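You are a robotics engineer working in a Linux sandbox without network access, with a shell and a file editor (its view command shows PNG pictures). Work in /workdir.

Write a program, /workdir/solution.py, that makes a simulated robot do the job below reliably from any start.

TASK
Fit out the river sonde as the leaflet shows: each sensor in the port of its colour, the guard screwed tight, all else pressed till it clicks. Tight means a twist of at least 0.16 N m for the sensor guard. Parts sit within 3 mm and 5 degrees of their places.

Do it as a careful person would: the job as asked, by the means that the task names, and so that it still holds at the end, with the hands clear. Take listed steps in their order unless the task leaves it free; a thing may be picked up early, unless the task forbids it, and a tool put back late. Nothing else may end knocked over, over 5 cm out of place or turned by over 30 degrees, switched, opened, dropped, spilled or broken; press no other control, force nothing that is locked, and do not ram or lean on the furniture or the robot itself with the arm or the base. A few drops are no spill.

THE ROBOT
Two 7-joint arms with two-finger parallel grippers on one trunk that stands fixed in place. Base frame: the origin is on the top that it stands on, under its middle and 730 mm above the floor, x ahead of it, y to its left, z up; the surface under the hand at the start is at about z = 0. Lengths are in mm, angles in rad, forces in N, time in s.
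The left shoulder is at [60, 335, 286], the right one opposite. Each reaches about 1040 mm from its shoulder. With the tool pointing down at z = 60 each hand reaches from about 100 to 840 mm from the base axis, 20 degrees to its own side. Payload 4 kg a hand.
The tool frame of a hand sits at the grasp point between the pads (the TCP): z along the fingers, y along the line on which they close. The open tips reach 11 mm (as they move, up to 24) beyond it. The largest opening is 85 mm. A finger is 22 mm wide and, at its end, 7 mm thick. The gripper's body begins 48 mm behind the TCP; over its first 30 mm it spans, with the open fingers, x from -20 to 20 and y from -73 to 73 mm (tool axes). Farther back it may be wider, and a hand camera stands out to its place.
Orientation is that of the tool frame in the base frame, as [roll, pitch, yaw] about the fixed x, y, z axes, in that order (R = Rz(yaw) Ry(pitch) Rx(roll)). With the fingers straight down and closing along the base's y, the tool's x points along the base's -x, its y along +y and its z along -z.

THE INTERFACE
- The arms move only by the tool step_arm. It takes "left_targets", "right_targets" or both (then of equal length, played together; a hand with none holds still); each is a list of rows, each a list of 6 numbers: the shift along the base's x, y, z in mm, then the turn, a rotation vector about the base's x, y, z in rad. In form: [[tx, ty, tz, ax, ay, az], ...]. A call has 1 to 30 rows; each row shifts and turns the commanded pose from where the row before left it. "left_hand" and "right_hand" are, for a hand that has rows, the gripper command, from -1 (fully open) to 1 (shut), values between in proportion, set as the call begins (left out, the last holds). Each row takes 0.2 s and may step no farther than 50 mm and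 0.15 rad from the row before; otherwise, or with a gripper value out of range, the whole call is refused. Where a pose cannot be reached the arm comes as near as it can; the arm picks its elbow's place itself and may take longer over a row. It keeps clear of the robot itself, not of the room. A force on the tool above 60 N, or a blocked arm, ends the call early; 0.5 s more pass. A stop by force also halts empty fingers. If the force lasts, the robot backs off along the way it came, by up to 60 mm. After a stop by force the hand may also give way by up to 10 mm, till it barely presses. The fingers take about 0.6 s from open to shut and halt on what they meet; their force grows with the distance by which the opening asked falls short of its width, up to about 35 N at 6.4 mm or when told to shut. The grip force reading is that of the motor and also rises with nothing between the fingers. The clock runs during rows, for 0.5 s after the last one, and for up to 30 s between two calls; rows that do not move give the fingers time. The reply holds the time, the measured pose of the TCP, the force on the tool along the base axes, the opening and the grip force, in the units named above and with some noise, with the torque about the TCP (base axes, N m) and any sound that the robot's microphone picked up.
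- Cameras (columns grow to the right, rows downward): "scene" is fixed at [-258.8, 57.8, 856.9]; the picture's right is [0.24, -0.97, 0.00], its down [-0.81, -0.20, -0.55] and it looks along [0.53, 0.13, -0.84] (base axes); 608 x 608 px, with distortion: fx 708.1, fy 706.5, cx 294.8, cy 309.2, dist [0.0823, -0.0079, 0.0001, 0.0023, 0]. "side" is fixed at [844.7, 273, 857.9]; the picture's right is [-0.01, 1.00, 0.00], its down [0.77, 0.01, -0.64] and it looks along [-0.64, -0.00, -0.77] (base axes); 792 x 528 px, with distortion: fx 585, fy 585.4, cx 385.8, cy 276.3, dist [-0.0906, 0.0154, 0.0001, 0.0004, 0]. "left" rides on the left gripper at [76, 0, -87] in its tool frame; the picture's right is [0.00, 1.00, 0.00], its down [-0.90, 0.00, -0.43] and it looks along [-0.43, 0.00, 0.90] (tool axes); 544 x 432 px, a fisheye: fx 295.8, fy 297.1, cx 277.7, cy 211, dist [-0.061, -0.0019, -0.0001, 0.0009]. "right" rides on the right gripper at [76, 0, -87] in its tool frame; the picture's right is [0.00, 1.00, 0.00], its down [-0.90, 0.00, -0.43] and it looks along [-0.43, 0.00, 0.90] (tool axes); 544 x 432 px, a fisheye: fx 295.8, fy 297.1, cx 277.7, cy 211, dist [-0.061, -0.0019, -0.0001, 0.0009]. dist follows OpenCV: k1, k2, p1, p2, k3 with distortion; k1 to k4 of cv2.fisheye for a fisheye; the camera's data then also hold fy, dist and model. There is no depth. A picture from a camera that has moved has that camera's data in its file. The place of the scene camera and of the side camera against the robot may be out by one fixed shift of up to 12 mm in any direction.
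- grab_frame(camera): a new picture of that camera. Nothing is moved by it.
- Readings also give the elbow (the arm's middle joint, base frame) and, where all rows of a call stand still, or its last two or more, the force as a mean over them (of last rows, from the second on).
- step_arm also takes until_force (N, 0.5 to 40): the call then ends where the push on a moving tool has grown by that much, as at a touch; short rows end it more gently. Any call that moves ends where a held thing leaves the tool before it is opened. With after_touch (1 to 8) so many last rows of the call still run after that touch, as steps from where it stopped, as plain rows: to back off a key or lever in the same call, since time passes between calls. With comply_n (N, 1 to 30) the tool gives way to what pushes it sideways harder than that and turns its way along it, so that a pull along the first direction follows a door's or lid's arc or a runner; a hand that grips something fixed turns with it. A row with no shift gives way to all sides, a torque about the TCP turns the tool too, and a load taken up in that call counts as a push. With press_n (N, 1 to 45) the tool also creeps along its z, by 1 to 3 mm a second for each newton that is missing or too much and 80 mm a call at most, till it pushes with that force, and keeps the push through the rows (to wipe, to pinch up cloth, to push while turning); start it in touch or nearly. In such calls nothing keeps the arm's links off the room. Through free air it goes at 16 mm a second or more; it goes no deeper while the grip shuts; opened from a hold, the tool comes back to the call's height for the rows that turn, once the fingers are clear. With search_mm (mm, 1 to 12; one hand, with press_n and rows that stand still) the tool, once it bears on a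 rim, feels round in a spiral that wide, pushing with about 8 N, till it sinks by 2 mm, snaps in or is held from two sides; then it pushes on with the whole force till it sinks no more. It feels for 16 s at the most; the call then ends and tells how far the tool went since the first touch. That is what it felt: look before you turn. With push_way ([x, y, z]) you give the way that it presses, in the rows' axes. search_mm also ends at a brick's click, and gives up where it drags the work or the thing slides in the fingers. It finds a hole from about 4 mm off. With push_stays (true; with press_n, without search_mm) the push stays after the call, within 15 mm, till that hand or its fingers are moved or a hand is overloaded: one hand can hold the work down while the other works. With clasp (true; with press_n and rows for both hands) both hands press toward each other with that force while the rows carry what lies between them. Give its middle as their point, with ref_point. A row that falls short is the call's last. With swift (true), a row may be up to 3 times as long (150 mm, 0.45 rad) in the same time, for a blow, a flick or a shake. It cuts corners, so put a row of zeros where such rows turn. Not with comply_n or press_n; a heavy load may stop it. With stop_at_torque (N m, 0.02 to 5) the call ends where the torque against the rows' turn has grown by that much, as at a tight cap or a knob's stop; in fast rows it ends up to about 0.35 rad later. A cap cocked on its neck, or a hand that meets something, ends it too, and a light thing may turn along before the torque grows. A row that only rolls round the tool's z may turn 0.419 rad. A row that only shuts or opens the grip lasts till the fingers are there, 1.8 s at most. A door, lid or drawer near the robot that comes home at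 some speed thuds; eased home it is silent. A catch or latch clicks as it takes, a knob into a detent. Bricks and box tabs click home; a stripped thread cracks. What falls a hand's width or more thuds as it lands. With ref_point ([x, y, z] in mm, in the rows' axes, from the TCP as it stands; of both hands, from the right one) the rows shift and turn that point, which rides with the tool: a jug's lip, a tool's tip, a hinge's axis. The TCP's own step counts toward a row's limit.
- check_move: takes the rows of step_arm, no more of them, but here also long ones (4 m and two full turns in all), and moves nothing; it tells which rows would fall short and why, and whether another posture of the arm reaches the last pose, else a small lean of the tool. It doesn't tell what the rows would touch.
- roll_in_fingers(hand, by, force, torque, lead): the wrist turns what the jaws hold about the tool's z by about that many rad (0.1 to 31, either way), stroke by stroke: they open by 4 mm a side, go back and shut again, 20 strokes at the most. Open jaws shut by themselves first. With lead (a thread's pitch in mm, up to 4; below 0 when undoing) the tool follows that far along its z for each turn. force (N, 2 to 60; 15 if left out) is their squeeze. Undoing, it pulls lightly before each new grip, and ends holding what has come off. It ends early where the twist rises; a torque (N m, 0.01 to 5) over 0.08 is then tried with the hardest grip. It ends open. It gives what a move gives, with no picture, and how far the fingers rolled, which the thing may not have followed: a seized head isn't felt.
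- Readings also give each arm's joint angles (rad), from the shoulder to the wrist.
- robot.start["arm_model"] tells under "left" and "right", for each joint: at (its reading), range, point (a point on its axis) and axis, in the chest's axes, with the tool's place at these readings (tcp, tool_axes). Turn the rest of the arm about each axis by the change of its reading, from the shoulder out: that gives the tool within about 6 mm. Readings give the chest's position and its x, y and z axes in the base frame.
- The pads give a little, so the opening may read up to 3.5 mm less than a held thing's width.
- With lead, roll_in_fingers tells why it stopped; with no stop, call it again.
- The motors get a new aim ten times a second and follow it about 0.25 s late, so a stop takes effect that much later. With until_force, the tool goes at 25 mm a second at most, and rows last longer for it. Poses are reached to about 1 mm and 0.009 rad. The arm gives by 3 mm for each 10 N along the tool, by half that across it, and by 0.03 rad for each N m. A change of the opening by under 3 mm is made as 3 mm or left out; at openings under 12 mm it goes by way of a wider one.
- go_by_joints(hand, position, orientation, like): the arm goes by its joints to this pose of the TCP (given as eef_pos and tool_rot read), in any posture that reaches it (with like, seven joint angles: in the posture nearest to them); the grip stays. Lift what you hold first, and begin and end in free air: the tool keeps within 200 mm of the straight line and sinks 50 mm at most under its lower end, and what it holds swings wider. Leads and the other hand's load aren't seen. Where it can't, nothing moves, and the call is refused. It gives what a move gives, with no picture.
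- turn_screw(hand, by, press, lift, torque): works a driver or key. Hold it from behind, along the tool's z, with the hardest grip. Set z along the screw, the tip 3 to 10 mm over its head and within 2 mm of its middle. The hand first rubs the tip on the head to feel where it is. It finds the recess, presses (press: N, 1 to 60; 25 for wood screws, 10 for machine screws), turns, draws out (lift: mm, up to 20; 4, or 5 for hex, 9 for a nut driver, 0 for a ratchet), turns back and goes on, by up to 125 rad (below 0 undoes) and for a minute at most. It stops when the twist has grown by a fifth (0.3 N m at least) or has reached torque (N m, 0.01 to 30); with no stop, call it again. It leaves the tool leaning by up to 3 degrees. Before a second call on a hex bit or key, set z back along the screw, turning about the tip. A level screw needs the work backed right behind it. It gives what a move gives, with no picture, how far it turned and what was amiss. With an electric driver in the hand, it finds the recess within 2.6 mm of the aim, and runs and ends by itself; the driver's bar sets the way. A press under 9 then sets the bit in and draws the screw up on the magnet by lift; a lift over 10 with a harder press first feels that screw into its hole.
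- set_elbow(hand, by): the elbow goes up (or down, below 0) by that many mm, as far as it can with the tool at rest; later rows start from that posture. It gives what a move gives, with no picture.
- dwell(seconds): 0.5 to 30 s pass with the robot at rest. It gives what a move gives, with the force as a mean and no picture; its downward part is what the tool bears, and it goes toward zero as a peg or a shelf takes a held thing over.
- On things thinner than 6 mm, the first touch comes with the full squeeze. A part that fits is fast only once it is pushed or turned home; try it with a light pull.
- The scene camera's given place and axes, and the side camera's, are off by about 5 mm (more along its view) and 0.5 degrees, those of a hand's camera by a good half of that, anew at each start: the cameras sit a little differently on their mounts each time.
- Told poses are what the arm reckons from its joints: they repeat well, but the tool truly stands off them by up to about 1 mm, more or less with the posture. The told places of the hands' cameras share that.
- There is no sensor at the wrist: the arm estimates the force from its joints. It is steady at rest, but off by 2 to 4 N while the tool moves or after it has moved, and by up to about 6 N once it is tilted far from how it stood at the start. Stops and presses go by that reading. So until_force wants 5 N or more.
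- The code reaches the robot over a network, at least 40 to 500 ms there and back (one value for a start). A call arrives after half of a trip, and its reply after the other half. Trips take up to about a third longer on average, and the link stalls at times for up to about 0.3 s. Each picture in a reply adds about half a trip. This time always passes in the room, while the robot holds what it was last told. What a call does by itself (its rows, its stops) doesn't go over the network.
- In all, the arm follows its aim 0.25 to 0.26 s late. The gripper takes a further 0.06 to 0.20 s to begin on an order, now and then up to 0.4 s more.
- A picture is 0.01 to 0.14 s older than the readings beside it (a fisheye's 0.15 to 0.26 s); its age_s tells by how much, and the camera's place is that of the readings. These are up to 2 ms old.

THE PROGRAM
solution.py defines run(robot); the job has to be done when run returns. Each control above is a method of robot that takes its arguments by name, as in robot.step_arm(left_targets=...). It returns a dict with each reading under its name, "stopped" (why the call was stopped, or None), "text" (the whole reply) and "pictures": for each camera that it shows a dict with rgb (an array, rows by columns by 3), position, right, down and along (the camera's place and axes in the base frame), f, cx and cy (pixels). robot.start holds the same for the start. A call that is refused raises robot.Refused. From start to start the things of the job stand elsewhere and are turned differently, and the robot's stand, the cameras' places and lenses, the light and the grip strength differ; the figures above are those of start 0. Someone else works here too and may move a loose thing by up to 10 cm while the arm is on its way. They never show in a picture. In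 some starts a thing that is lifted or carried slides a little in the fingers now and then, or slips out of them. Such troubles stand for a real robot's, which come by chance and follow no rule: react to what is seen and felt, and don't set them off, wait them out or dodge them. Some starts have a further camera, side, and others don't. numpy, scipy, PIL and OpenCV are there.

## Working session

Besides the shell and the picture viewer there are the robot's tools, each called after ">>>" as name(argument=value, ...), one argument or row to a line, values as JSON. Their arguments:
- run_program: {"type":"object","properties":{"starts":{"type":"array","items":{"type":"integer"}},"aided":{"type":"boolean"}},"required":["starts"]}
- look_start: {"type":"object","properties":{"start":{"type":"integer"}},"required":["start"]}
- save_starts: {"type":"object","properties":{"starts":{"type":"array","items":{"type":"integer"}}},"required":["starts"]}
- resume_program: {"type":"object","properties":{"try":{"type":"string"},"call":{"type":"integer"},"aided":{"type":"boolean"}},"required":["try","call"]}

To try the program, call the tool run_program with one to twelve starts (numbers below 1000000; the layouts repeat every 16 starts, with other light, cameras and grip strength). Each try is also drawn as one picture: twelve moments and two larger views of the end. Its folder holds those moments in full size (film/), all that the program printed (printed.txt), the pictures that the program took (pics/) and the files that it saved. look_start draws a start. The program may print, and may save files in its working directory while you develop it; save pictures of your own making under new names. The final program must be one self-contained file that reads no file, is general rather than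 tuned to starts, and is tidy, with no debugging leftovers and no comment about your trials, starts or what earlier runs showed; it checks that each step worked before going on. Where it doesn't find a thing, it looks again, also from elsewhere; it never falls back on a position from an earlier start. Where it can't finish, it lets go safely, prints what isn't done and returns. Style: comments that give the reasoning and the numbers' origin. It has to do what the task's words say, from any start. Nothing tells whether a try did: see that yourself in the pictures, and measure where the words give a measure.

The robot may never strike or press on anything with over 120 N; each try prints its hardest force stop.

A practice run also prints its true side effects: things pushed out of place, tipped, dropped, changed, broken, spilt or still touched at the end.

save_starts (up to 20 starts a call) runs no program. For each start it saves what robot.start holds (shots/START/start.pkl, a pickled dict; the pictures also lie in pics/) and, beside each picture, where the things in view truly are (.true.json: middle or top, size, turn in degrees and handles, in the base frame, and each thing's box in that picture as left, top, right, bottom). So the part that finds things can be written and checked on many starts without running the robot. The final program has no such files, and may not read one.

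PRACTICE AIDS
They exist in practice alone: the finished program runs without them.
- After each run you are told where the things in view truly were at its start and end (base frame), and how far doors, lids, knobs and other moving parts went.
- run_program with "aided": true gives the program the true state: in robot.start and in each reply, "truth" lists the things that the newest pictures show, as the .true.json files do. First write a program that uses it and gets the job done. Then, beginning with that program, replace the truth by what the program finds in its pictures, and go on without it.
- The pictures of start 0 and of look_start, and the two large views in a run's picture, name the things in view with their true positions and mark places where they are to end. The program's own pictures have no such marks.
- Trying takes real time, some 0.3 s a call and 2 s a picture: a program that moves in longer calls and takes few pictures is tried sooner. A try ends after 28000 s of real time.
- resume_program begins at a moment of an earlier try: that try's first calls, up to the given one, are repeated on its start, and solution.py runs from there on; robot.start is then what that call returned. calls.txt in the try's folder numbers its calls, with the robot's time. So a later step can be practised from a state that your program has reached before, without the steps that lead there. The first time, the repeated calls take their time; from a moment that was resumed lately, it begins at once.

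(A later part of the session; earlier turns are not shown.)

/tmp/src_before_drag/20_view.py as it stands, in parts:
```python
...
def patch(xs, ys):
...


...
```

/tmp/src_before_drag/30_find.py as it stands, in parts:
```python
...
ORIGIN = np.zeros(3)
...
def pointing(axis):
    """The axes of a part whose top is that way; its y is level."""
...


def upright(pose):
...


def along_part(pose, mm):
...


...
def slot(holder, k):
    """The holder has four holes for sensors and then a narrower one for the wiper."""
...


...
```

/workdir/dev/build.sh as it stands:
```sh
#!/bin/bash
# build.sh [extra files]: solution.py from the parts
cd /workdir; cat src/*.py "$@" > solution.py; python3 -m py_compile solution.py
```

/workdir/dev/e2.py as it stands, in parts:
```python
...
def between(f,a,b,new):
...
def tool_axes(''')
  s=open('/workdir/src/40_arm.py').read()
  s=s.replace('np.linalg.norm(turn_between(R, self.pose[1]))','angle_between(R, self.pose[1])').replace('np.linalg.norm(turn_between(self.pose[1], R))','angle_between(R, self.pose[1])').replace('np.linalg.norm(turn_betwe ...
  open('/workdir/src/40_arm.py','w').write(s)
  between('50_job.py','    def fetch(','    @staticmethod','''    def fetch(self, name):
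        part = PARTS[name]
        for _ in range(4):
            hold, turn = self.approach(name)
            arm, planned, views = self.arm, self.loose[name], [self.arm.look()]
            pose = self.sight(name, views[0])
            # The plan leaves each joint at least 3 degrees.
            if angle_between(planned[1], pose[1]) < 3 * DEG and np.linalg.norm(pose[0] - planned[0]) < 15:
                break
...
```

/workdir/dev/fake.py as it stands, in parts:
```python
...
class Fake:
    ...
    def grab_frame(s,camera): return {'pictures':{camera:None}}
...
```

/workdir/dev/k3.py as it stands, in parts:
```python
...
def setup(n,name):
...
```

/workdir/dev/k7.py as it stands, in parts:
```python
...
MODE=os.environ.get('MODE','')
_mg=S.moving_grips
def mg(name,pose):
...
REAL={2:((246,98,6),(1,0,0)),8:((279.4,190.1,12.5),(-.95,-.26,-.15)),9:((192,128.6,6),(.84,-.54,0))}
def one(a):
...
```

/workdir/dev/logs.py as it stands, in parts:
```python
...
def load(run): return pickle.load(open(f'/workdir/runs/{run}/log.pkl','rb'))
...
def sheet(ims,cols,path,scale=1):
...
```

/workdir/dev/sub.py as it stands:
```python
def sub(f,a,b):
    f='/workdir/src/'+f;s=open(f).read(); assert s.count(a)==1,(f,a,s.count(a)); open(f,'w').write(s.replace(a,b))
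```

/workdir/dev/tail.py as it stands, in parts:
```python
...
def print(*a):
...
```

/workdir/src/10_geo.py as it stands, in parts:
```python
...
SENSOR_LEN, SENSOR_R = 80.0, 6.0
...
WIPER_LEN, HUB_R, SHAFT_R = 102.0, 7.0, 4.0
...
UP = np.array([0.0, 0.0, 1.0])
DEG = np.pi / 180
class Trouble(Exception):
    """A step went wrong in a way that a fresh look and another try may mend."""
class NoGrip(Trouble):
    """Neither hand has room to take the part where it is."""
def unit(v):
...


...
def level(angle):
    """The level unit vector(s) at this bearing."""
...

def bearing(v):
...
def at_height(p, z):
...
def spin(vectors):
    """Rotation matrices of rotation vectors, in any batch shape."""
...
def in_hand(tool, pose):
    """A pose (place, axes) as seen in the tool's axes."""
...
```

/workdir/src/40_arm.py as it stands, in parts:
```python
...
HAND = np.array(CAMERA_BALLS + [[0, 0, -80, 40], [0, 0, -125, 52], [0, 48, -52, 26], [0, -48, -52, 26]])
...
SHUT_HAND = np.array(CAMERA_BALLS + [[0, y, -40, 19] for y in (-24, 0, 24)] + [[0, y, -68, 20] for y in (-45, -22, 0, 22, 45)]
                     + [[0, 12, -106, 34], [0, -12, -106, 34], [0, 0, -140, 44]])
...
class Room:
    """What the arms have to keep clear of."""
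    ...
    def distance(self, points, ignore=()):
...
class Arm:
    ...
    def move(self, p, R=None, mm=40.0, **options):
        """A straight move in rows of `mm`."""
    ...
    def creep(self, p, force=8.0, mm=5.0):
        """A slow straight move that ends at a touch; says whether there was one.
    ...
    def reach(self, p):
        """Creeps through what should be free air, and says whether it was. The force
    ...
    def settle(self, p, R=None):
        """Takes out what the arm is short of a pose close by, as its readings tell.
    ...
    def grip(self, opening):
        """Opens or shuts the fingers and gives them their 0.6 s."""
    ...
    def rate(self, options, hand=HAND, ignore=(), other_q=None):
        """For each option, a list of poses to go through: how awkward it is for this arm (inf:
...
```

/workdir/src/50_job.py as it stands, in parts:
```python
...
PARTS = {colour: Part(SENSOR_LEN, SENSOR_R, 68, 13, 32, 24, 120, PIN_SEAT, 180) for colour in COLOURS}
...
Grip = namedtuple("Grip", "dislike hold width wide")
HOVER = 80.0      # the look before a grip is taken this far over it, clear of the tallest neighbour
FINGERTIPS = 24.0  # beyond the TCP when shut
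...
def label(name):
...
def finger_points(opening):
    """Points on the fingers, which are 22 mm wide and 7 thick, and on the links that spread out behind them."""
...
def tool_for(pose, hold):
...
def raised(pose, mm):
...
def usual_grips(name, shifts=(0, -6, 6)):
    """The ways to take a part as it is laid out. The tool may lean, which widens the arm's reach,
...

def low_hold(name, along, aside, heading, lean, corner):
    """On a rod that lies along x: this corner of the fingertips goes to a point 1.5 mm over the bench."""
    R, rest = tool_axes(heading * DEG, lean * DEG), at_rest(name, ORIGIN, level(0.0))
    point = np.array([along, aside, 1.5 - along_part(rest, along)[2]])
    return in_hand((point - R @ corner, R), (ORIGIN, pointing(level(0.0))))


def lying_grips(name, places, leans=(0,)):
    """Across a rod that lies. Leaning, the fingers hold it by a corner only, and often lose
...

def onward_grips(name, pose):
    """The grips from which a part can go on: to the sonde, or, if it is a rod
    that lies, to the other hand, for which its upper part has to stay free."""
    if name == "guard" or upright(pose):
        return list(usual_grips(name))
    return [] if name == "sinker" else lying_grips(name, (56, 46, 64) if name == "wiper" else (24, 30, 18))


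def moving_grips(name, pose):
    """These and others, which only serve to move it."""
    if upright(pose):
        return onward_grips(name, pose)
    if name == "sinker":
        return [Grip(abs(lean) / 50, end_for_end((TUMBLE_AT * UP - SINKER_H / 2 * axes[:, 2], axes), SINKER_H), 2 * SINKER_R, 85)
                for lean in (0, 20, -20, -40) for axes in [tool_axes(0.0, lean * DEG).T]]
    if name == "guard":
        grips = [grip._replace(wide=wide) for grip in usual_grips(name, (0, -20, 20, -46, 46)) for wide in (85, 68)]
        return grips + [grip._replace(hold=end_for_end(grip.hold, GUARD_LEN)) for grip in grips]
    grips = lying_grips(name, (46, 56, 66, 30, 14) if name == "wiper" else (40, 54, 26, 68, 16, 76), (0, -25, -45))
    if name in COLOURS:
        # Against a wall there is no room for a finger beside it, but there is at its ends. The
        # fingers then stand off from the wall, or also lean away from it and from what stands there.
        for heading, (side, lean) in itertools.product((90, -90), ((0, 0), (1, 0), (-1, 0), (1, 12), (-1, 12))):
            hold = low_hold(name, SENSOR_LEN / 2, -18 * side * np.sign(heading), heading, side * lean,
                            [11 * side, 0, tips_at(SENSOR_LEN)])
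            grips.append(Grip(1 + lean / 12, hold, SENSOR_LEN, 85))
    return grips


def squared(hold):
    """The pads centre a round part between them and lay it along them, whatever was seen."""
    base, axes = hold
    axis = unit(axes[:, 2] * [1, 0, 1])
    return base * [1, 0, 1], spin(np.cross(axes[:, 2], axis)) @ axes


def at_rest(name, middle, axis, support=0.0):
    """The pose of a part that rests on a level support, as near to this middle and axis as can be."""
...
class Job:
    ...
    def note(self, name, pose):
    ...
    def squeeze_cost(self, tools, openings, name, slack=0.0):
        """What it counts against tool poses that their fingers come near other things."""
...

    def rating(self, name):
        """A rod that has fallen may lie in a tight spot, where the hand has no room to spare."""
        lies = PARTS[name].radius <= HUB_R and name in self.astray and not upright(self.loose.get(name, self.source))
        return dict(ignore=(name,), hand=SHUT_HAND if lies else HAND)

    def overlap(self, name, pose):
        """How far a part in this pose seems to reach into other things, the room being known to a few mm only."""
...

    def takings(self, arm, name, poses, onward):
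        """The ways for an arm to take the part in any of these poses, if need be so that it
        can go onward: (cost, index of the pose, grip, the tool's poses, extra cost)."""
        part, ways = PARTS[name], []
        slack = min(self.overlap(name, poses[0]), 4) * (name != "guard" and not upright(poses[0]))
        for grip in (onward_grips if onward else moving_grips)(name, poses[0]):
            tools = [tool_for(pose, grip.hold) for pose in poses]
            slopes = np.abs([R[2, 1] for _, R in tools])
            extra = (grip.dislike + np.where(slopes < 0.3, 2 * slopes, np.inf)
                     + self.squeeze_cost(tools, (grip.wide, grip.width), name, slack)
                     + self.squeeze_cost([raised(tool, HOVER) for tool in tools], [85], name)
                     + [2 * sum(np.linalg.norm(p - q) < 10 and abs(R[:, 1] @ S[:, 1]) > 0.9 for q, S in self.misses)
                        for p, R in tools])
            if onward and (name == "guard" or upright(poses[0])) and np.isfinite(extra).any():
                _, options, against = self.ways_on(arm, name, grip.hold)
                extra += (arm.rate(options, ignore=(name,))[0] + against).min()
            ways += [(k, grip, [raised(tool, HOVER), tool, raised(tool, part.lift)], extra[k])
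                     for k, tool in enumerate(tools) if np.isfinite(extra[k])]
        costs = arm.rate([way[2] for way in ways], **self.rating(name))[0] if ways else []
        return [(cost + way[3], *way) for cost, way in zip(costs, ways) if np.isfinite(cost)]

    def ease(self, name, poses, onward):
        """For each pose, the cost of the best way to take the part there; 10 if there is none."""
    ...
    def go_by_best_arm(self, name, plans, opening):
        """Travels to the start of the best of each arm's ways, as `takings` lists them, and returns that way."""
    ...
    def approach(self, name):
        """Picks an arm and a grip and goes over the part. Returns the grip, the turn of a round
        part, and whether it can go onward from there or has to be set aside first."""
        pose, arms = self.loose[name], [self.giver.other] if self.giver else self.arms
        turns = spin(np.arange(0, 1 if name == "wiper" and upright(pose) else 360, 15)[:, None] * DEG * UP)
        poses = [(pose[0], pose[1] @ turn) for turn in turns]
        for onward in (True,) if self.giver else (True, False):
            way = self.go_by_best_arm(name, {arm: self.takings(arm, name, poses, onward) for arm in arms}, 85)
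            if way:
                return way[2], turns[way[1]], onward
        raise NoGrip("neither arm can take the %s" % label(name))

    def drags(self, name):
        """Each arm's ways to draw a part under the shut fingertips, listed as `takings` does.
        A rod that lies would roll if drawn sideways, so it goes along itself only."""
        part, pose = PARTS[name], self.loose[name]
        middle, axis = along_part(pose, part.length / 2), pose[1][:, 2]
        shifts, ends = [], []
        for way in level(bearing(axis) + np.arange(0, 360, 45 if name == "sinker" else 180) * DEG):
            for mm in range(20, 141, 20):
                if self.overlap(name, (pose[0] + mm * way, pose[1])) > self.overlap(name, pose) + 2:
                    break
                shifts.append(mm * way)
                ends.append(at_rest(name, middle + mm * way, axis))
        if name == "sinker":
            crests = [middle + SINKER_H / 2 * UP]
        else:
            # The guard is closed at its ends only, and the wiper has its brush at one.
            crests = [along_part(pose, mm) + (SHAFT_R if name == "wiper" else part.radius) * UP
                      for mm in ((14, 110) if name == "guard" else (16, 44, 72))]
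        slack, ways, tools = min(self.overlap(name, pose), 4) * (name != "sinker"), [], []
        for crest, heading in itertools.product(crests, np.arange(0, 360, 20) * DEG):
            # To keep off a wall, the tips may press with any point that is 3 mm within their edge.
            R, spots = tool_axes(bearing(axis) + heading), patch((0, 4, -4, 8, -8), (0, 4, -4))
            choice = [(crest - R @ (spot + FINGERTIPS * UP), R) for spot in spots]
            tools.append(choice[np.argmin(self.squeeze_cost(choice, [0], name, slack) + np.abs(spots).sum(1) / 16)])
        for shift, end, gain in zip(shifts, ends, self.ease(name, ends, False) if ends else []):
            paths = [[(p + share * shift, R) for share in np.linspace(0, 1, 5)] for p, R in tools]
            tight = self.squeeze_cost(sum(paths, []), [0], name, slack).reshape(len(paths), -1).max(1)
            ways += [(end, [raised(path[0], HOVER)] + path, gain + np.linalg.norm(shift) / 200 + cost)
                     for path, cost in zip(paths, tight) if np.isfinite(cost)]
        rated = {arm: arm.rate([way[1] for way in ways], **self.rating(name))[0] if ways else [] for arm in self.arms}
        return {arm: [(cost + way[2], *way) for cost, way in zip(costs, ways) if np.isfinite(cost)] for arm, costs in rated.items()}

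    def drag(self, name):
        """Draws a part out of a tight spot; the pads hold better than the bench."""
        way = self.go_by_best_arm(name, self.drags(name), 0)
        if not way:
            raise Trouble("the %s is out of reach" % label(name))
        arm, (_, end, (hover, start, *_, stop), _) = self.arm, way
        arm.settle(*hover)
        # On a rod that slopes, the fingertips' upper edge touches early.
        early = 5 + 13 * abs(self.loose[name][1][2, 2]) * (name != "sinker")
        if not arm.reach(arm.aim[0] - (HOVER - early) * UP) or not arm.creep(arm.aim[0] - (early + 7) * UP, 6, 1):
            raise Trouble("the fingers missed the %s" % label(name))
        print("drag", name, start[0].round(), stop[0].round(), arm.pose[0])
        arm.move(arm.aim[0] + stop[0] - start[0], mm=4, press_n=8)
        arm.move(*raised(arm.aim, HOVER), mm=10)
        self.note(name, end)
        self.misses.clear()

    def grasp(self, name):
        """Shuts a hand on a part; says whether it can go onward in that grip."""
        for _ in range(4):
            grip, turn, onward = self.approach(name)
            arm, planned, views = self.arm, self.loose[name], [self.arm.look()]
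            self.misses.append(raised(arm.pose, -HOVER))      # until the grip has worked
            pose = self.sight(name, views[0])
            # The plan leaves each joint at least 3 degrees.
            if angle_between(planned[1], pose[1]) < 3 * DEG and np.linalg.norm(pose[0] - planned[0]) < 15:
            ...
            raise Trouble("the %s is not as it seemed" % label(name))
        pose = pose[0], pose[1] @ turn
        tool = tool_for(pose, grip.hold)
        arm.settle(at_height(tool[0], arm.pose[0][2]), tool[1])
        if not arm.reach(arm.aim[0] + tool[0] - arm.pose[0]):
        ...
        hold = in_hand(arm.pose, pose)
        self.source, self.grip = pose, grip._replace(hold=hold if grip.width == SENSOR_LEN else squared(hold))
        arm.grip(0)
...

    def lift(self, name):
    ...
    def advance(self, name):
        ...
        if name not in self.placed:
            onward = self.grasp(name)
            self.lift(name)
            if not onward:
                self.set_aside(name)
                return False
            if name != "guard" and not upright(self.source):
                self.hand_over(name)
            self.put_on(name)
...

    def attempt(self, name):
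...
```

View /workdir/dev/o.png

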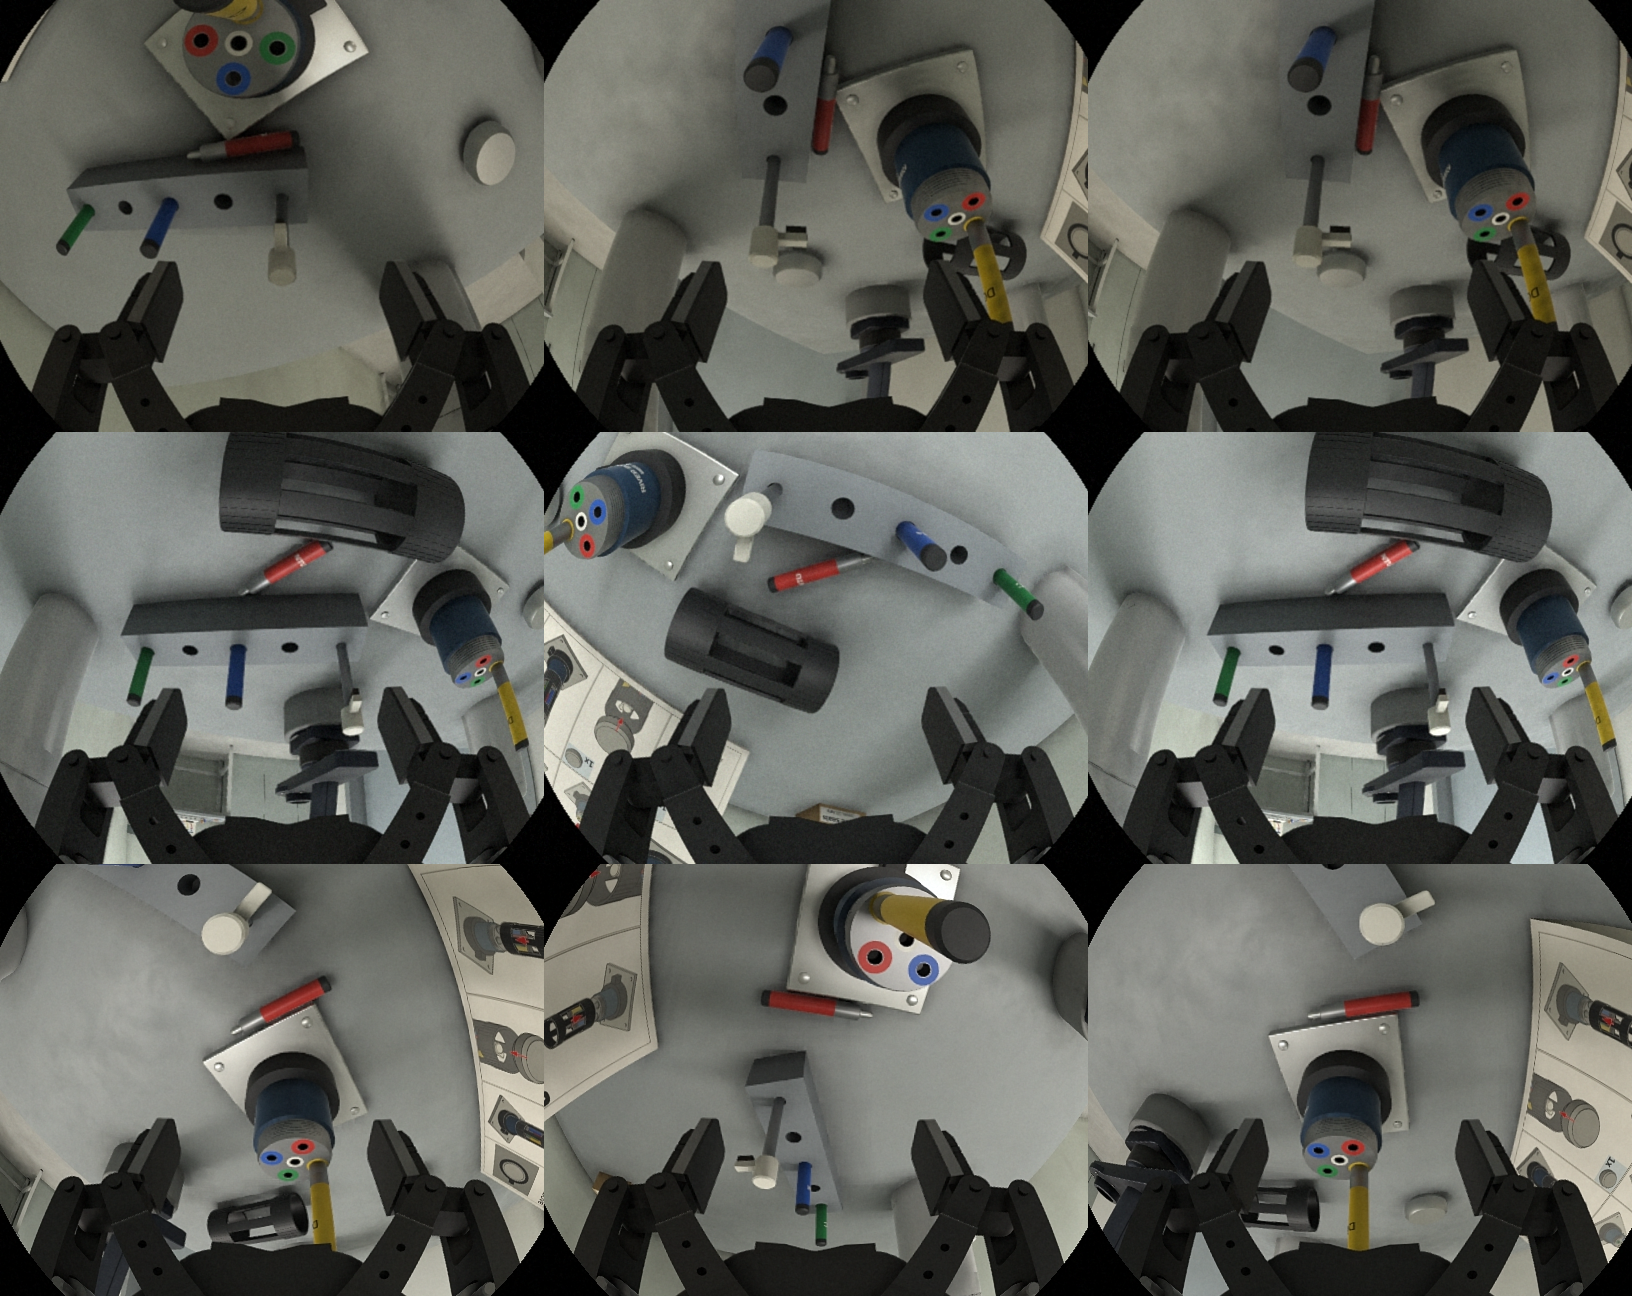

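```bash
cd /workdir/dev; export OMP_NUM_THREADS=1; ./build.sh; cat > k8.py <<'E'
from k7 import *
import itertools
def real(n):
    job,F=setup(n,'red');c,ax=map(np.array,REAL[n]);ax=S.unit(ax);p=(c-40*ax,S.pointing(ax))
    for k,q in enumerate(['green','red','blue','yellow','wiper']):
        if q in('green','blue','wiper'): job.note(q,(S.slot(job.holder,k),S.spin(S.UP*(job.holder[1]+np.pi/2))))
    job.note('red',p);return job
def who(job,pts,rad=0,ign=('red',)):
    out={}
    for k in list(job.room.things):
        if k in ign: continue
        R=S.Room();R.things={k:job.room.things[k]};out[k]=(R.distance(pts,('bench',))-rad).min()
    k=min(out,key=out.get);return k,round(out[k],1)
if __name__=='__main__':
  for n in (8,9):
    job=real(n);p=job.loose['red'];print(n,'overlap',job.overlap('red',p),{k:(v.middle.round(),round(v.angle,2)) for k,v in job.room.things.items()})
    for g in S._mg('red',p) if 0 else S.lying_grips('red',(16,26,40,54,68)):
        t=S.tool_for(p,g.hold);F=np.vstack([S.finger_points(o) for o in (g.wide,g.width)])
        H=S.SHUT_HAND
        print(g.hold[0].round(),who(job,t[0]+F@t[1].T),who(job,t[0]+H[:,:3]@t[1].T,H[:,3]),[a.rate([[S.raised(t,80),t]],**job.rating('red'))[0].round(1) for a in job.arms])
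    for w in (1,-1):
        way=w*S.level(S.bearing(p[1][:,2]));print([round(job.overlap('red',(p[0]+mm*way,p[1])),1) for mm in range(20,141,20)])
E
python3 k8.py
```

```text
8 overlap 1.7986995588401218 {'sonde': (array([286., 113.,  84.]), np.float64(-0.7)), 'plate': (array([286., 113.,  84.]), np.float64(-0.7)), 'clamp': (array([286., 113.,  84.]), np.float64(-0.7)), 'lug': (array([269.,  93.,  84.]), np.float64(-0.7)), 'holder': (array([325., 231.,   0.]), -2.91), 'green': (array([403., 249.,  47.]), np.float64(0.0)), 'red': (array([279., 190.,  12.]), np.float64(-2.87)), 'blue': (array([325., 231.,  47.]), np.float64(0.0)), 'yellow': (array([287.,  97., 113.]), np.float64(0.0)), 'wiper': (array([249., 206.,  58.]), np.float64(-1.34)), 'guard': (array([197., -21.,  29.]), np.float64(-1.55)), 'sinker': (array([ 72., 148.,  12.]), np.float64(0.0))}
[16.  0. 19.] ('holder', np.float64(-12.8)) ('sonde', np.float64(2.3)) [array([inf]), array([inf])]
[-16.   0.  19.] ('holder', np.float64(-12.8)) ('sonde', np.float64(2.3)) [array([inf]), array([inf])]
[26.  0. 19.] ('holder', np.float64(-12.4)) ('wiper', np.float64(-1.1)) [array([inf]), array([inf])]
[-26.   0.  19.] ('holder', np.float64(-12.4)) ('wiper', np.float64(-1.1)) [array([inf]), array([inf])]
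[40.  0. 19.] ('holder', np.float64(-11.9)) ('wiper', np.float64(-14.7)) [array([inf]), array([inf])]
[-40.   0.  19.] ('holder', np.float64(-11.9)) ('wiper', np.float64(-14.7)) [array([inf]), array([inf])]
[54.  0. 19.] ('holder', np.float64(-11.3)) ('wiper', np.float64(-25.5)) [array([inf]), array([inf])]
[-54.   0.  19.] ('holder', np.float64(-11.3)) ('wiper', np.float64(-25.5)) [array([inf]), array([inf])]
[68.  0. 19.] ('holder', np.float64(-10.7)) ('wiper', np.float64(-14.8)) [array([inf]), array([inf])]
[-68.   0.  19.] ('holder', np.float64(-10.7)) ('wiper', np.float64(-14.8)) [array([inf]), array([inf])]
[np.float64(0.5), 0, 0, 0, 0, 0, np.float64(0.4)]
[np.float64(1.5), np.float64(2.4), np.float64(2.1), np.float64(2.9), np.float64(3.7), np.float64(4.4), np.float64(4.5)]
9 overlap 0 {'sonde': (array([223., -19.,  84.]), np.float64(0.0)), 'plate': (array([223., -19.,  84.]), np.float64(0.0)), 'clamp': (array([223., -19.,  84.]), np.float64(0.0)), 'lug': (array([223., -45.,  84.]), np.float64(0.0)), 'holder': (array([130., 141.,   0.]), -1.19), 'green': (array([100., 215.,  47.]), np.float64(0.0)), 'red': (array([192., 129.,   6.]), np.float64(-0.57)), 'blue': (array([130., 141.,  47.]), np.float64(0.0)), 'yellow': (array([234., -30., 113.]), np.float64(0.0)), 'wiper': (array([166.,  69.,  58.]), np.float64(0.38)), 'guard': (array([270., 122.,  29.]), np.float64(1.8)), 'sinker': (array([ 280., -152.,   12.]), np.float64(0.0))}
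[16.  0. 19.] ('holder', np.float64(-4.9)) ('holder', np.float64(9.5)) [array([1.3]), array([inf])]
[-16.   0.  19.] ('holder', np.float64(-4.9)) ('holder', np.float64(9.5)) [array([1.3]), array([inf])]
[26.  0. 19.] ('holder', np.float64(0.9)) ('wiper', np.float64(3.7)) [array([inf]), array([inf])]
[-26.   0.  19.] ('holder', np.float64(0.9)) ('wiper', np.float64(3.7)) [array([inf]), array([inf])]
[40.  0. 19.] ('guard', np.float64(7.1)) ('wiper', np.float64(-7.6)) [array([inf]), array([inf])]
[-40.   0.  19.] ('guard', np.float64(7.1)) ('wiper', np.float64(-7.6)) [array([inf]), array([inf])]
[54.  0. 19.] ('guard', np.float64(-2.7)) ('wiper', np.float64(-14.1)) [array([inf]), array([inf])]
[-54.   0.  19.] ('guard', np.float64(-2.7)) ('wiper', np.float64(-14.1)) [array([inf]), array([inf])]
[68.  0. 19.] ('guard', np.float64(-4.5)) ('wiper', np.float64(-8.4)) [array([inf]), array([inf])]
[-68.   0.  19.] ('guard', np.float64(-4.5)) ('wiper', np.float64(-8.4)) [array([inf]), array([inf])]
[np.float64(2.4), np.float64(16.3), np.float64(28.8), np.float64(28.4), np.float64(28.0), np.float64(28.6), np.float64(25.7)]
[np.float64(5.6), np.float64(17.1), np.float64(27.3), np.float64(27.6), np.float64(26.6), np.float64(26.3), np.float64(23.1)]
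```

```bash
cd /workdir/dev; export OMP_NUM_THREADS=1; time python3 k7.py 64 sinker guard
```

```text
sinker AAAAAAAAA-AAAAAAAAAAAAAAAAAAAAAAAAAAAAAAAAAAAAAAAA-AAAAAAAAAAAAA {'D': 0, 'A': 62, 'E': 0, '1': 0, '2': 0, '-': 2} 1.8741285800933838
guard DADADAD11ADAADAAD1D11DADDDDDAD11ADDDDDDDDDDADDA1D11D11DDD-AADDDA {'D': 35, 'A': 16, 'E': 0, '1': 12, '2': 0, '-': 1} 3.430433511734009
real	1m34.239s
user	2m58.498s
sys	0m2.840s
```

```bash
cd /workdir/dev; export OMP_NUM_THREADS=1; cp -r ../src /tmp/src_before_lean; cat > /tmp/e.py <<'E'
import sys; sys.path.insert(0,'/workdir/dev')
from sub import sub
from e2 import between
between('50_job.py','def low_hold(','def onward_grips(','''def lying_grips(name, places):
    """Across a rod that lies, with the fingertips 1.5 mm over the bench. They may lean along it, to keep the
    hand off its neighbours, but beyond 20 degrees they hold it by a corner only, and often lose it.
    With the camera toward its top, the wrist ends near its stop when the rod is raised."""
    width, rest = 2 * (SHAFT_R if name == "wiper" else SENSOR_R), at_rest(name, ORIGIN, level(0.0))
    for (k, along), lean, heading in itertools.product(enumerate(places), LEANS, (0, 180)):
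        R = tool_axes(heading * DEG, lean * DEG)
        tcp = np.array([along, 0, 1.5 - along_part(rest, along)[2]]) - R @ [11 * np.sign(lean), 0, FINGERTIPS]
        yield Grip(k / 5 + abs(lean) / 12 + heading / 200, in_hand((tcp, R), (ORIGIN, pointing(level(0.0)))), width, width + 12)


LEANS = (0, 10, -10, -20)


''')
sub('50_job.py','''else lying_grips(name, (56, 46, 64) if name == "wiper" else (24, 30, 18))''','''else list(lying_grips(name, (56, 46, 64) if name == "wiper" else (24, 30, 18)))''')
between('50_job.py','    grips = lying_grips(name, (46,','def squared(','''    return lying_grips(name, (46, 56, 38, 66, 30, 22, 14) if name == "wiper" else (40, 47, 33, 54, 26, 61, 68, 18, 75))


''')
between('50_job.py','    def drags(','    def drag(self','''    def drags(self, name):
        """Each arm's ways to draw a part that lies out from under the shut fingertips, listed as
        `takings` does. It would roll if drawn sideways, so it goes along itself only."""
        part, pose, tools = PARTS[name], self.loose[name], []
        axis, overlap = pose[1][:, 2], self.overlap(name, pose)
        # The guard is closed at its ends only, and the wiper has its brush at one.
        places, radius = (14, 110) if name == "guard" else (16, 44, 72), SHAFT_R if name == "wiper" else part.radius
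        for along, heading, lean in itertools.product(places, np.arange(0, 360, 30) * DEG, DRAG_LEANS):
            R = tool_axes(bearing(axis) + heading, lean * DEG)
            crest = along_part(pose, along) - radius * unit(R[:, 2] - R[:, 2] @ axis * axis)
            # To keep off a wall, the tips may press with any point that is 3 mm within their edge.
            spots = patch((0, 4, -4, 8, -8), (0, 4, -4))
            choice = [(crest - R @ (spot + FINGERTIPS * UP), R) for spot in spots]
            cost = self.squeeze_cost(choice, [0], name, min(overlap, 4)) + np.abs(spots).sum(1) / 16 + abs(lean) / 25
            if np.isfinite(cost.min()):
                tools.append((choice[cost.argmin()], cost.min()))
        ways = []
        for way in level(bearing(axis) + np.array([0, np.pi])):
            shifts = list(itertools.takewhile(lambda shift: self.overlap(name, (pose[0] + shift, pose[1])) < overlap + 2,
                                              np.arange(20, 141, 20)[:, None] * way))
            ends = [at_rest(name, along_part(pose, part.length / 2) + shift, axis) for shift in shifts]
            for shift, end, cost in zip(shifts, ends, self.ease(name, ends, False) if ends and tools else []):
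                paths = [[(p + share * shift, R) for share in np.linspace(0, 1, 5)] for (p, R), _ in tools]
                tight = self.squeeze_cost(sum(paths, []), [0], name, min(overlap, 4)).reshape(len(paths), -1).max(1)
                ways += [(end, [raised(path[0], HOVER)] + path, cost + np.linalg.norm(shift) / 200 + a + b)
                         for path, (_, a), b in zip(paths, tools, tight) if np.isfinite(b)]
        rated = {arm: arm.rate([way[1] for way in ways], **self.rating(name))[0] if ways else [] for arm in self.arms}
        return {arm: [(cost + way[2], *way) for cost, way in zip(costs, ways) if np.isfinite(cost)] for arm, costs in rated.items()}

''')
sub('50_job.py','LEANS = (0, 10, -10, -20)\n\n\n','LEANS = (0, 10, -10, -20)\nDRAG_LEANS = (0, 18, -18, -36)\n\n\n')
sub('50_job.py','hold=hold if grip.width == SENSOR_LEN else squared(hold))','hold=squared(hold))')
E
python3 /tmp/e.py; ./build.sh; python3 - <<'E'
import re
s=open('k7.py').read()
s=s[:s.index("_mg=S.moving_grips")]+s[s.index("REAL="):]
open('k7.py','w').write(s)
E
time python3 k7.py 64 red wiper
```

```text
red A111D1D11D111DDDD111DA1DDADD1DD1DADAA111A1AD1D11D11D11DDD1D1ADD1 {'D': 26, 'A': 9, 'E': 0, '1': 29, '2': 0, '-': 0} 10.330379009246826
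wiper D1D1DAD111D11A1AD1A1DDADD1DD1A11ADD1A11A111D1DA1D11D11ADD1DAADA1 {'D': 22, 'A': 14, 'E': 0, '1': 28, '2': 0, '-': 0} 8.190641164779663Traceback (most recent call last):
  File "/workdir/dev/k7.py", line 26, in <module>
    sheet(ims[:24],6,'o.png')
    ~~~~~^^^^^^^^^^^^^^^^^^^^
  File "/workdir/dev/logs.py", line 11, in sheet
    h=max(i.shape[0] for i in ims);w=max(i.shape[1] for i in ims)
ValueError: max() iterable argument is empty

real	5m28.242s
user	10m12.572s
sys	0m6.797s
```

```bash
cd /workdir/dev; export OMP_NUM_THREADS=1; cat > /tmp/e.py <<'E'
import sys; sys.path.insert(0,'/workdir/dev')
from sub import sub
from e2 import between
between('50_job.py','def lying_grips(','def onward_grips(','''def lying_grips(name, places):
    """Across a rod that lies, with the fingertips 1.5 mm over the bench. They may lean along it, which keeps
    the hand off its neighbours, as long as the pads still reach below its middle over half of their width.
    With the camera toward its top, the wrist ends near its stop when the rod is raised."""
    width, rest = 2 * (SHAFT_R if name == "wiper" else SENSOR_R), at_rest(name, ORIGIN, level(0.0))
    for (k, along), lean, heading in itertools.product(enumerate(places), (0, 10, -10, -20), (0, 180)):
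        R = tool_axes(heading * DEG, lean * DEG)
        tcp = np.array([along, 0, 1.5 - along_part(rest, along)[2]]) - R @ [11 * np.sign(lean), 0, FINGERTIPS]
        hold = in_hand((tcp, R), (ORIGIN, pointing(level(0.0))))
        yield Grip(k / 5 + abs(lean) / 12 + heading / 200, hold, width, width + 12)


''')
sub('50_job.py','''    if name == "guard" or upright(pose):
        return list(usual_grips(name))
    return [] if name == "sinker" else list(lying_grips(name, (56, 46, 64) if name == "wiper" else (24, 30, 18)))''','''    if name == "guard" or upright(pose):
        return usual_grips(name)
    return [] if name == "sinker" else lying_grips(name, (56, 46, 64) if name == "wiper" else (24, 30, 18))''')
between('50_job.py','    def drags(','    def grasp(self','''    def pressings(self, name):
        """The tool poses in which the shut fingertips bear on a part that lies, each with its cost."""
        pose, axis = self.loose[name], self.loose[name][1][:, 2]
        # The guard is closed at its ends only, and the wiper has its brush at one.
        places = (14, 110) if name == "guard" else (16, 44, 72)
        radius, slack = SHAFT_R if name == "wiper" else PARTS[name].radius, self.slack(name, pose)
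        # To keep off a wall, the tips may lean, and press with any point that is 3 mm within their edge.
        spots = patch((0, 4, -4, 8, -8), (0, 4, -4))
        for along, heading, lean in itertools.product(places, range(0, 360, 30), (0, 18, -18, -36)):
            R = tool_axes(bearing(axis) + heading * DEG, lean * DEG)
            crest = along_part(pose, along) - radius * unit(R[:, 2] - R[:, 2] @ axis * axis)
            tools = [(crest - R @ (spot + FINGERTIPS * UP), R) for spot in spots]
            cost = self.squeeze_cost(tools, [0], name, slack) + np.abs(spots).sum(1) / 16 + abs(lean) / 25
            if np.isfinite(cost.min()):
                yield tools[cost.argmin()], cost.min()

    def drags(self, name):
        """Each arm's ways to draw a part that lies: (cost, the pose it ends in, the tool's poses,
        extra cost). It would roll if drawn sideways, so it goes along itself only."""
        pose, pressings, ways = self.loose[name], list(self.pressings(name)), []
        middle, axis = along_part(pose, PARTS[name].length / 2), pose[1][:, 2]
        for way in level(bearing(axis) + np.array([0, np.pi])) if pressings else []:
            shifts = list(itertools.takewhile(
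                lambda shift: self.overlap(name, (pose[0] + shift, pose[1])) < self.overlap(name, pose) + 2,
                np.arange(20, 141, 20)[:, None] * way))
            ends = [at_rest(name, middle + shift, axis) for shift in shifts]
            for shift, end, ease in zip(shifts, ends, self.ease(name, ends, False) if ends else []):
                for (p, R), cost in pressings:
                    path = [(p + share * shift, R) for share in np.linspace(0, 1, 5)]
                    cost += self.squeeze_cost(path, [0], name, self.slack(name, pose)).max()
                    ways.append((end, [raised(path[0], HOVER)] + path, cost + ease + np.linalg.norm(shift) / 200))
        return {arm: self.rated(arm, name, ways) for arm in self.arms}

    def drag(self, name):
        """Draws a part out of a tight spot; the pads hold better than the bench does."""
        self.misses.clear()
        way = self.lies(name) and self.go_by_best_arm(name, self.drags(name), 0)
        if not way:
            raise Trouble("the %s is out of reach" % label(name))
        arm, (_, end, (hover, start, *_, stop), _) = self.arm, way
        arm.settle(*hover)
        # Where the fingertips slope against the part, their edge touches early.
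        early = 5 + 19 * abs(self.loose[name][1][:, 2] @ start[1][:, 2])
        if not arm.reach(arm.aim[0] + start[0] + early * UP - arm.pose[0]) or not arm.creep(arm.aim[0] - (early + 7) * UP, 6, 1):
            raise Trouble("the fingers missed the %s" % label(name))
        print("drag", name, arm.side, start[0].round(), stop[0].round(), start[1][:, 2].round(2), arm.pose[0])
        arm.move(arm.aim[0] + stop[0] - start[0], mm=4, press_n=8, push_way=[0, 0, -1])
        arm.move(*raised(arm.aim, HOVER), mm=10)
        self.note(name, end)

''')
between('50_job.py','    def rating(self','    def takings(','''    def lies(self, name):
        return name != "sinker" and not upright(self.loose.get(name, self.source))

    def rating(self, name):
        """A rod that has fallen may lie in a tight spot, where the hand has no room to spare."""
        return dict(ignore=(name,), hand=SHUT_HAND if name != "guard" and self.lies(name) else HAND)

    def rated(self, arm, name, ways):
        """Those of the ways that the arm can go, each with its whole cost put in front. A way ends
        with the tool's poses and an extra cost."""
        ways = [way for way in ways if np.isfinite(way[-1])]
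        costs = arm.rate([way[-2] for way in ways], **self.rating(name))[0] if ways else []
        return [(cost + way[-1], *way) for cost, way in zip(costs, ways) if np.isfinite(cost)]

    def overlap(self, name, pose):
        """How far a part in this pose seems to reach into other things."""
        spine = np.linspace(pose[0], along_part(pose, PARTS[name].length), 12)[1:]
        return max(PARTS[name].radius - self.room.distance(spine, (name, "bench")).min(), 0)

    def slack(self, name, pose):
        """The room is known to a few mm only: a rod that seems to lie in a wall shows that this is farther off."""
        return min(self.overlap(name, pose), 4) if PARTS[name].radius <= HUB_R and not upright(pose) else 0

''')
between('50_job.py','''        part, ways = PARTS[name], []
        slack''','        for grip in (onward_grips if','''        part, slack, ways = PARTS[name], self.slack(name, poses[0]), []
''')
sub('50_job.py','''            ways += [(k, grip, [raised(tool, HOVER), tool, raised(tool, part.lift)], extra[k])
                     for k, tool in enumerate(tools) if np.isfinite(extra[k])]
        costs = arm.rate([way[2] for way in ways], **self.rating(name))[0] if ways else []
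        return [(cost + way[3], *way) for cost, way in zip(costs, ways) if np.isfinite(cost)]
''','''            ways += [(k, grip, [raised(tool, HOVER), tool, raised(tool, part.lift)], extra[k])
                     for k, tool in enumerate(tools)]
        return self.rated(arm, name, ways)
''')
sub('50_job.py','''        for onward in (True,) if self.giver else (True, False):
            way =''','''        if self.lies(name) and name in self.astray and len(self.misses) > 2:
            raise NoGrip("the %s can't be got hold of" % label(name))
        for onward in (True,) if self.giver else (True, False):
            way =''')
sub('50_job.py','''            onward = self.grasp(name)
            self.lift(name)
''','''            try:
                onward = self.grasp(name)
            except NoGrip:
                self.drag(name)
                return False
            self.lift(name)
''')
E
python3 /tmp/e.py; grep -n "lies(" ../src/50_job.py; ./build.sh; sed -i 's/    sheet(ims\[:24\],6/    if ims: sheet(ims[:24],6/' k7.py; time python3 k7.py 16 red; cat > b_att.py <<'E'
def body(job,name):
    global ROUNDS
    ROUNDS=6
    T=[t for t in job.arm.robot.grab_frame(camera="scene").get('truth',[]) if 'turbid' in t['name']]
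    job.last_seen[name]=at_height(T[0]['centre'],0) if T else at_height(job.sonde[0],0)
    job.attempt(name)
    print("Done")
E
python3 mkres.py 024_start8 red b_att.py; sed -n 118,126p ../runs/024_start8/calls.txt | cut -c1-150; sed -n 118,126p ../runs/024_start9/calls.txt | cut -c1-150
```

```text
411:    def lies(self, name):
416:        return dict(ignore=(name,), hand=SHUT_HAND if name != "guard" and self.lies(name) else HAND)
478:        if self.lies(name) and name in self.astray and len(self.misses) > 2:
522:        way = self.lies(name) and self.go_by_best_arm(name, self.drags(name), 0)
red A111D1D11D111DDD {'D': 6, 'A': 1, 'E': 0, '1': 9, '2': 0, '-': 0} 9.827460050582886
118 246.8 s grab_frame
119 248.1 s step_arm
120 249.1 s step_arm
121 249.3 s grab_frame
122 254.4 s step_arm
123 257.5 s step_arm
124 257.8 s check_move
125 261.2 s step_arm
126 262.1 s step_arm
118 244.8 s step_arm
119 245.8 s step_arm
120 246.0 s grab_frame
121 249.7 s step_arm
122 252.6 s step_arm
123 252.8 s check_move
124 254.8 s step_arm
125 255.7 s step_arm
126 255.9 s grab_frame
real	0m57.824s
user	1m45.662s
sys	0m1.619s
```

>>> resume_program(
  try="024_start8",
  call=121,
  aided=true,
)

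```text
start 8: the program ran to its end; ended at 750 s after 198 calls; force stops 0; side effects: none; picture: runs/027_start8/film.png
truly, at the start (base frame, mm): pH sensor middle [325.0, 231.0, 47.0], turned -167.0 degrees; conductivity sensor middle [403.0, 249.0, 47.0], turned -167.0 degrees; optical sensor middle [286.0, 222.0, 47.0], turned -167.0 degrees; turbidity sensor middle [364.0, 240.0, 47.0], turned -167.0 degrees; sensor wiper middle [249.0, 205.0, 58.0], turned -167.0 degrees; sensor guard middle [197.0, -21.0, 29.0], turned -89.0 degrees; steel sinker middle [72.0, 148.0, 13.0], turned -16.0 degrees; sonde leaflet middle [444.0, -77.0, 133.0], turned -138.0 degrees; sensor holder middle [325.0, 231.0, 19.0], turned -167.0 degrees
truly, at the end (base frame, mm): pH sensor middle [325.0, 231.0, 47.0], turned -167.0 degrees; conductivity sensor middle [403.0, 249.0, 47.0], turned -167.0 degrees; optical sensor middle [283.0, 98.0, 113.0], turned -164.0 degrees; turbidity sensor middle [289.0, 165.0, 14.0], turned -117.0 degrees; sensor wiper middle [249.0, 206.0, 58.0], turned -167.0 degrees; sensor guard middle [197.0, -21.0, 29.0], turned -89.0 degrees; steel sinker middle [72.0, 148.0, 13.0], turned -16.0 degrees; sonde leaflet middle [444.0, -77.0, 133.0], turned -138.0 degrees; sensor holder middle [325.0, 231.0, 19.0], turned -167.0 degrees
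Trouble: the red sensor is not where it was
Trouble: the fingers missed the red sensor
Trouble: the fingers missed the red sensor
Trouble: the red sensor is not where it was
Stopped the red sensor could not be fitted
```

```bash
cd /workdir/dev; cat ../runs/027_start8/notes.txt; cat > lastpics.py <<'E'
import sys; sys.path.insert(0,'/workdir/dev')
from logs import *
L=load(sys.argv[1]);want=list(map(int,sys.argv[2:]))
P={i:r['pictures'][k['camera']]['rgb'] for i,(n,k,r) in enumerate(L) if n=='grab_frame' and 'pictures' in r}
print(list(P))
if want: sheet([P[min(P,key=lambda j:abs(j-i))] for i in want],3,'/workdir/dev/o.png')
E
python3 lastpics.py 027_start8; sed -n 17,40p logs.py
```

```text
17 stock holder 0.86 [325. 229.   0.]
17 stock guard 0.57 [215. -83.  29.]
17 stock sinker 0.84 [ 73. 147.  -0.]
17 far red 0.89 [256. 181.  19.]
30 near red 0.77 [0.31] [266.6 168.3  32.7] [-0.48  0.43 -0.76]
30 far red 0.77 [299. 111.  94.]
43 near red 0.65 [0.25] [297.8 112.7  83.8] [ 0.07 -0.05 -1.  ]
43 far red 0.3 [276. 167.  10.]
57 near red 0.89 [0.74] [256.8 183.9   9. ] [0.95 0.27 0.15]
66 drag red right [227. 171.  34.] [131. 144.  34.] [ 0.3   0.08 -0.95] [227.1 172.1  31.5]
72 sight red 1 0.0 [122.2 145.6   6. ]
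72 Trouble: the red sensor is not where it was
90 stock holder 0.87 [323. 231.   0.]
90 stock guard 0.7 [197. -76.  29.]
90 stock sinker 0.96 [ 73. 147.  -0.]
90 far red 0.95 [271. 168.  24.]
102 near red 0.99 [0.91] [252.9 176.9  14.3] [ 0.9  -0.44  0.  ]
112 Trouble: the fingers missed the red sensor
129 stock holder 0.81 [325. 231.   0.]
129 stock guard 0.63 [195. -74.  29.]
129 stock sinker 0.82 [ 73. 147.  -0.]
129 far red 0.87 [276. 167.  21.]
141 near red 0.98 [0.95] [254.8 175.5  14.3] [ 0.91 -0.42 -0.  ]
152 Trouble: the fingers missed the red sensor
169 stock holder 0.83 [325. 231.   0.]
169 stock guard 0.64 [195. -74.  29.]
169 stock sinker 0.82 [ 73. 147.  -0.]
169 far red 0.85 [283. 165.  17.]
183 near red 0.98 [0.91] [283.  163.7  14.6] [-0.94  0.34  0.  ]
190 drag red left [318. 167.  44.] [430. 126.  44.] [-0.24 -0.2  -0.95] [317.4 166.7  40.7]
196 sight red 1 0.0 [433.4 109.1   6. ]
196 Trouble: the red sensor is not where it was
198 Stopped the red sensor could not be fitted
[2, 8, 12, 17, 22, 26, 30, 34, 38, 43, 48, 53, 57, 72, 81, 85, 90, 94, 98, 102, 120, 124, 129, 133, 137, 141, 160, 164, 169, 174, 178, 183, 196]
def survey(n): return load(glob.glob(f'/workdir/runs/01[12]_start{n}')[0].split('/')[-1])
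def show(log,a=0,b=None,name=None):
    for i,(n,k,r) in list(enumerate(log))[a:b]:
        if n in('check_move','start'): continue
        s=k.get('hand') or k.get('camera') or ('left' if 'left_targets' in k else 'right')
        if n=='grab_frame': print(i,'look',s); continue
        o={a:(round(v,2) if isinstance(v,float) else v) for a,v in k.items() if 'targets' not in a and a not in('hand','like','position','orientation')}
        t=k.get(s+'_targets'); d=(len(t),np.sum(t,0).round(1)[:3].tolist()) if t else n
        tr=[(x['centre'],x['yaw'],x['tilt']) for x in r.get('truth',[]) if name and name in x['name'] and 'holder' not in x['name']]
        print(i,s[0],d,o or '','->',r.get('refused') or (r.get('t'),r[s+'_eef_pos'],'F',r[s+'_wrist_force'],'w',r[s+'_opening']),r.get('heard') or '',(r.get('stopped') or '')[:70],tr or '')
```

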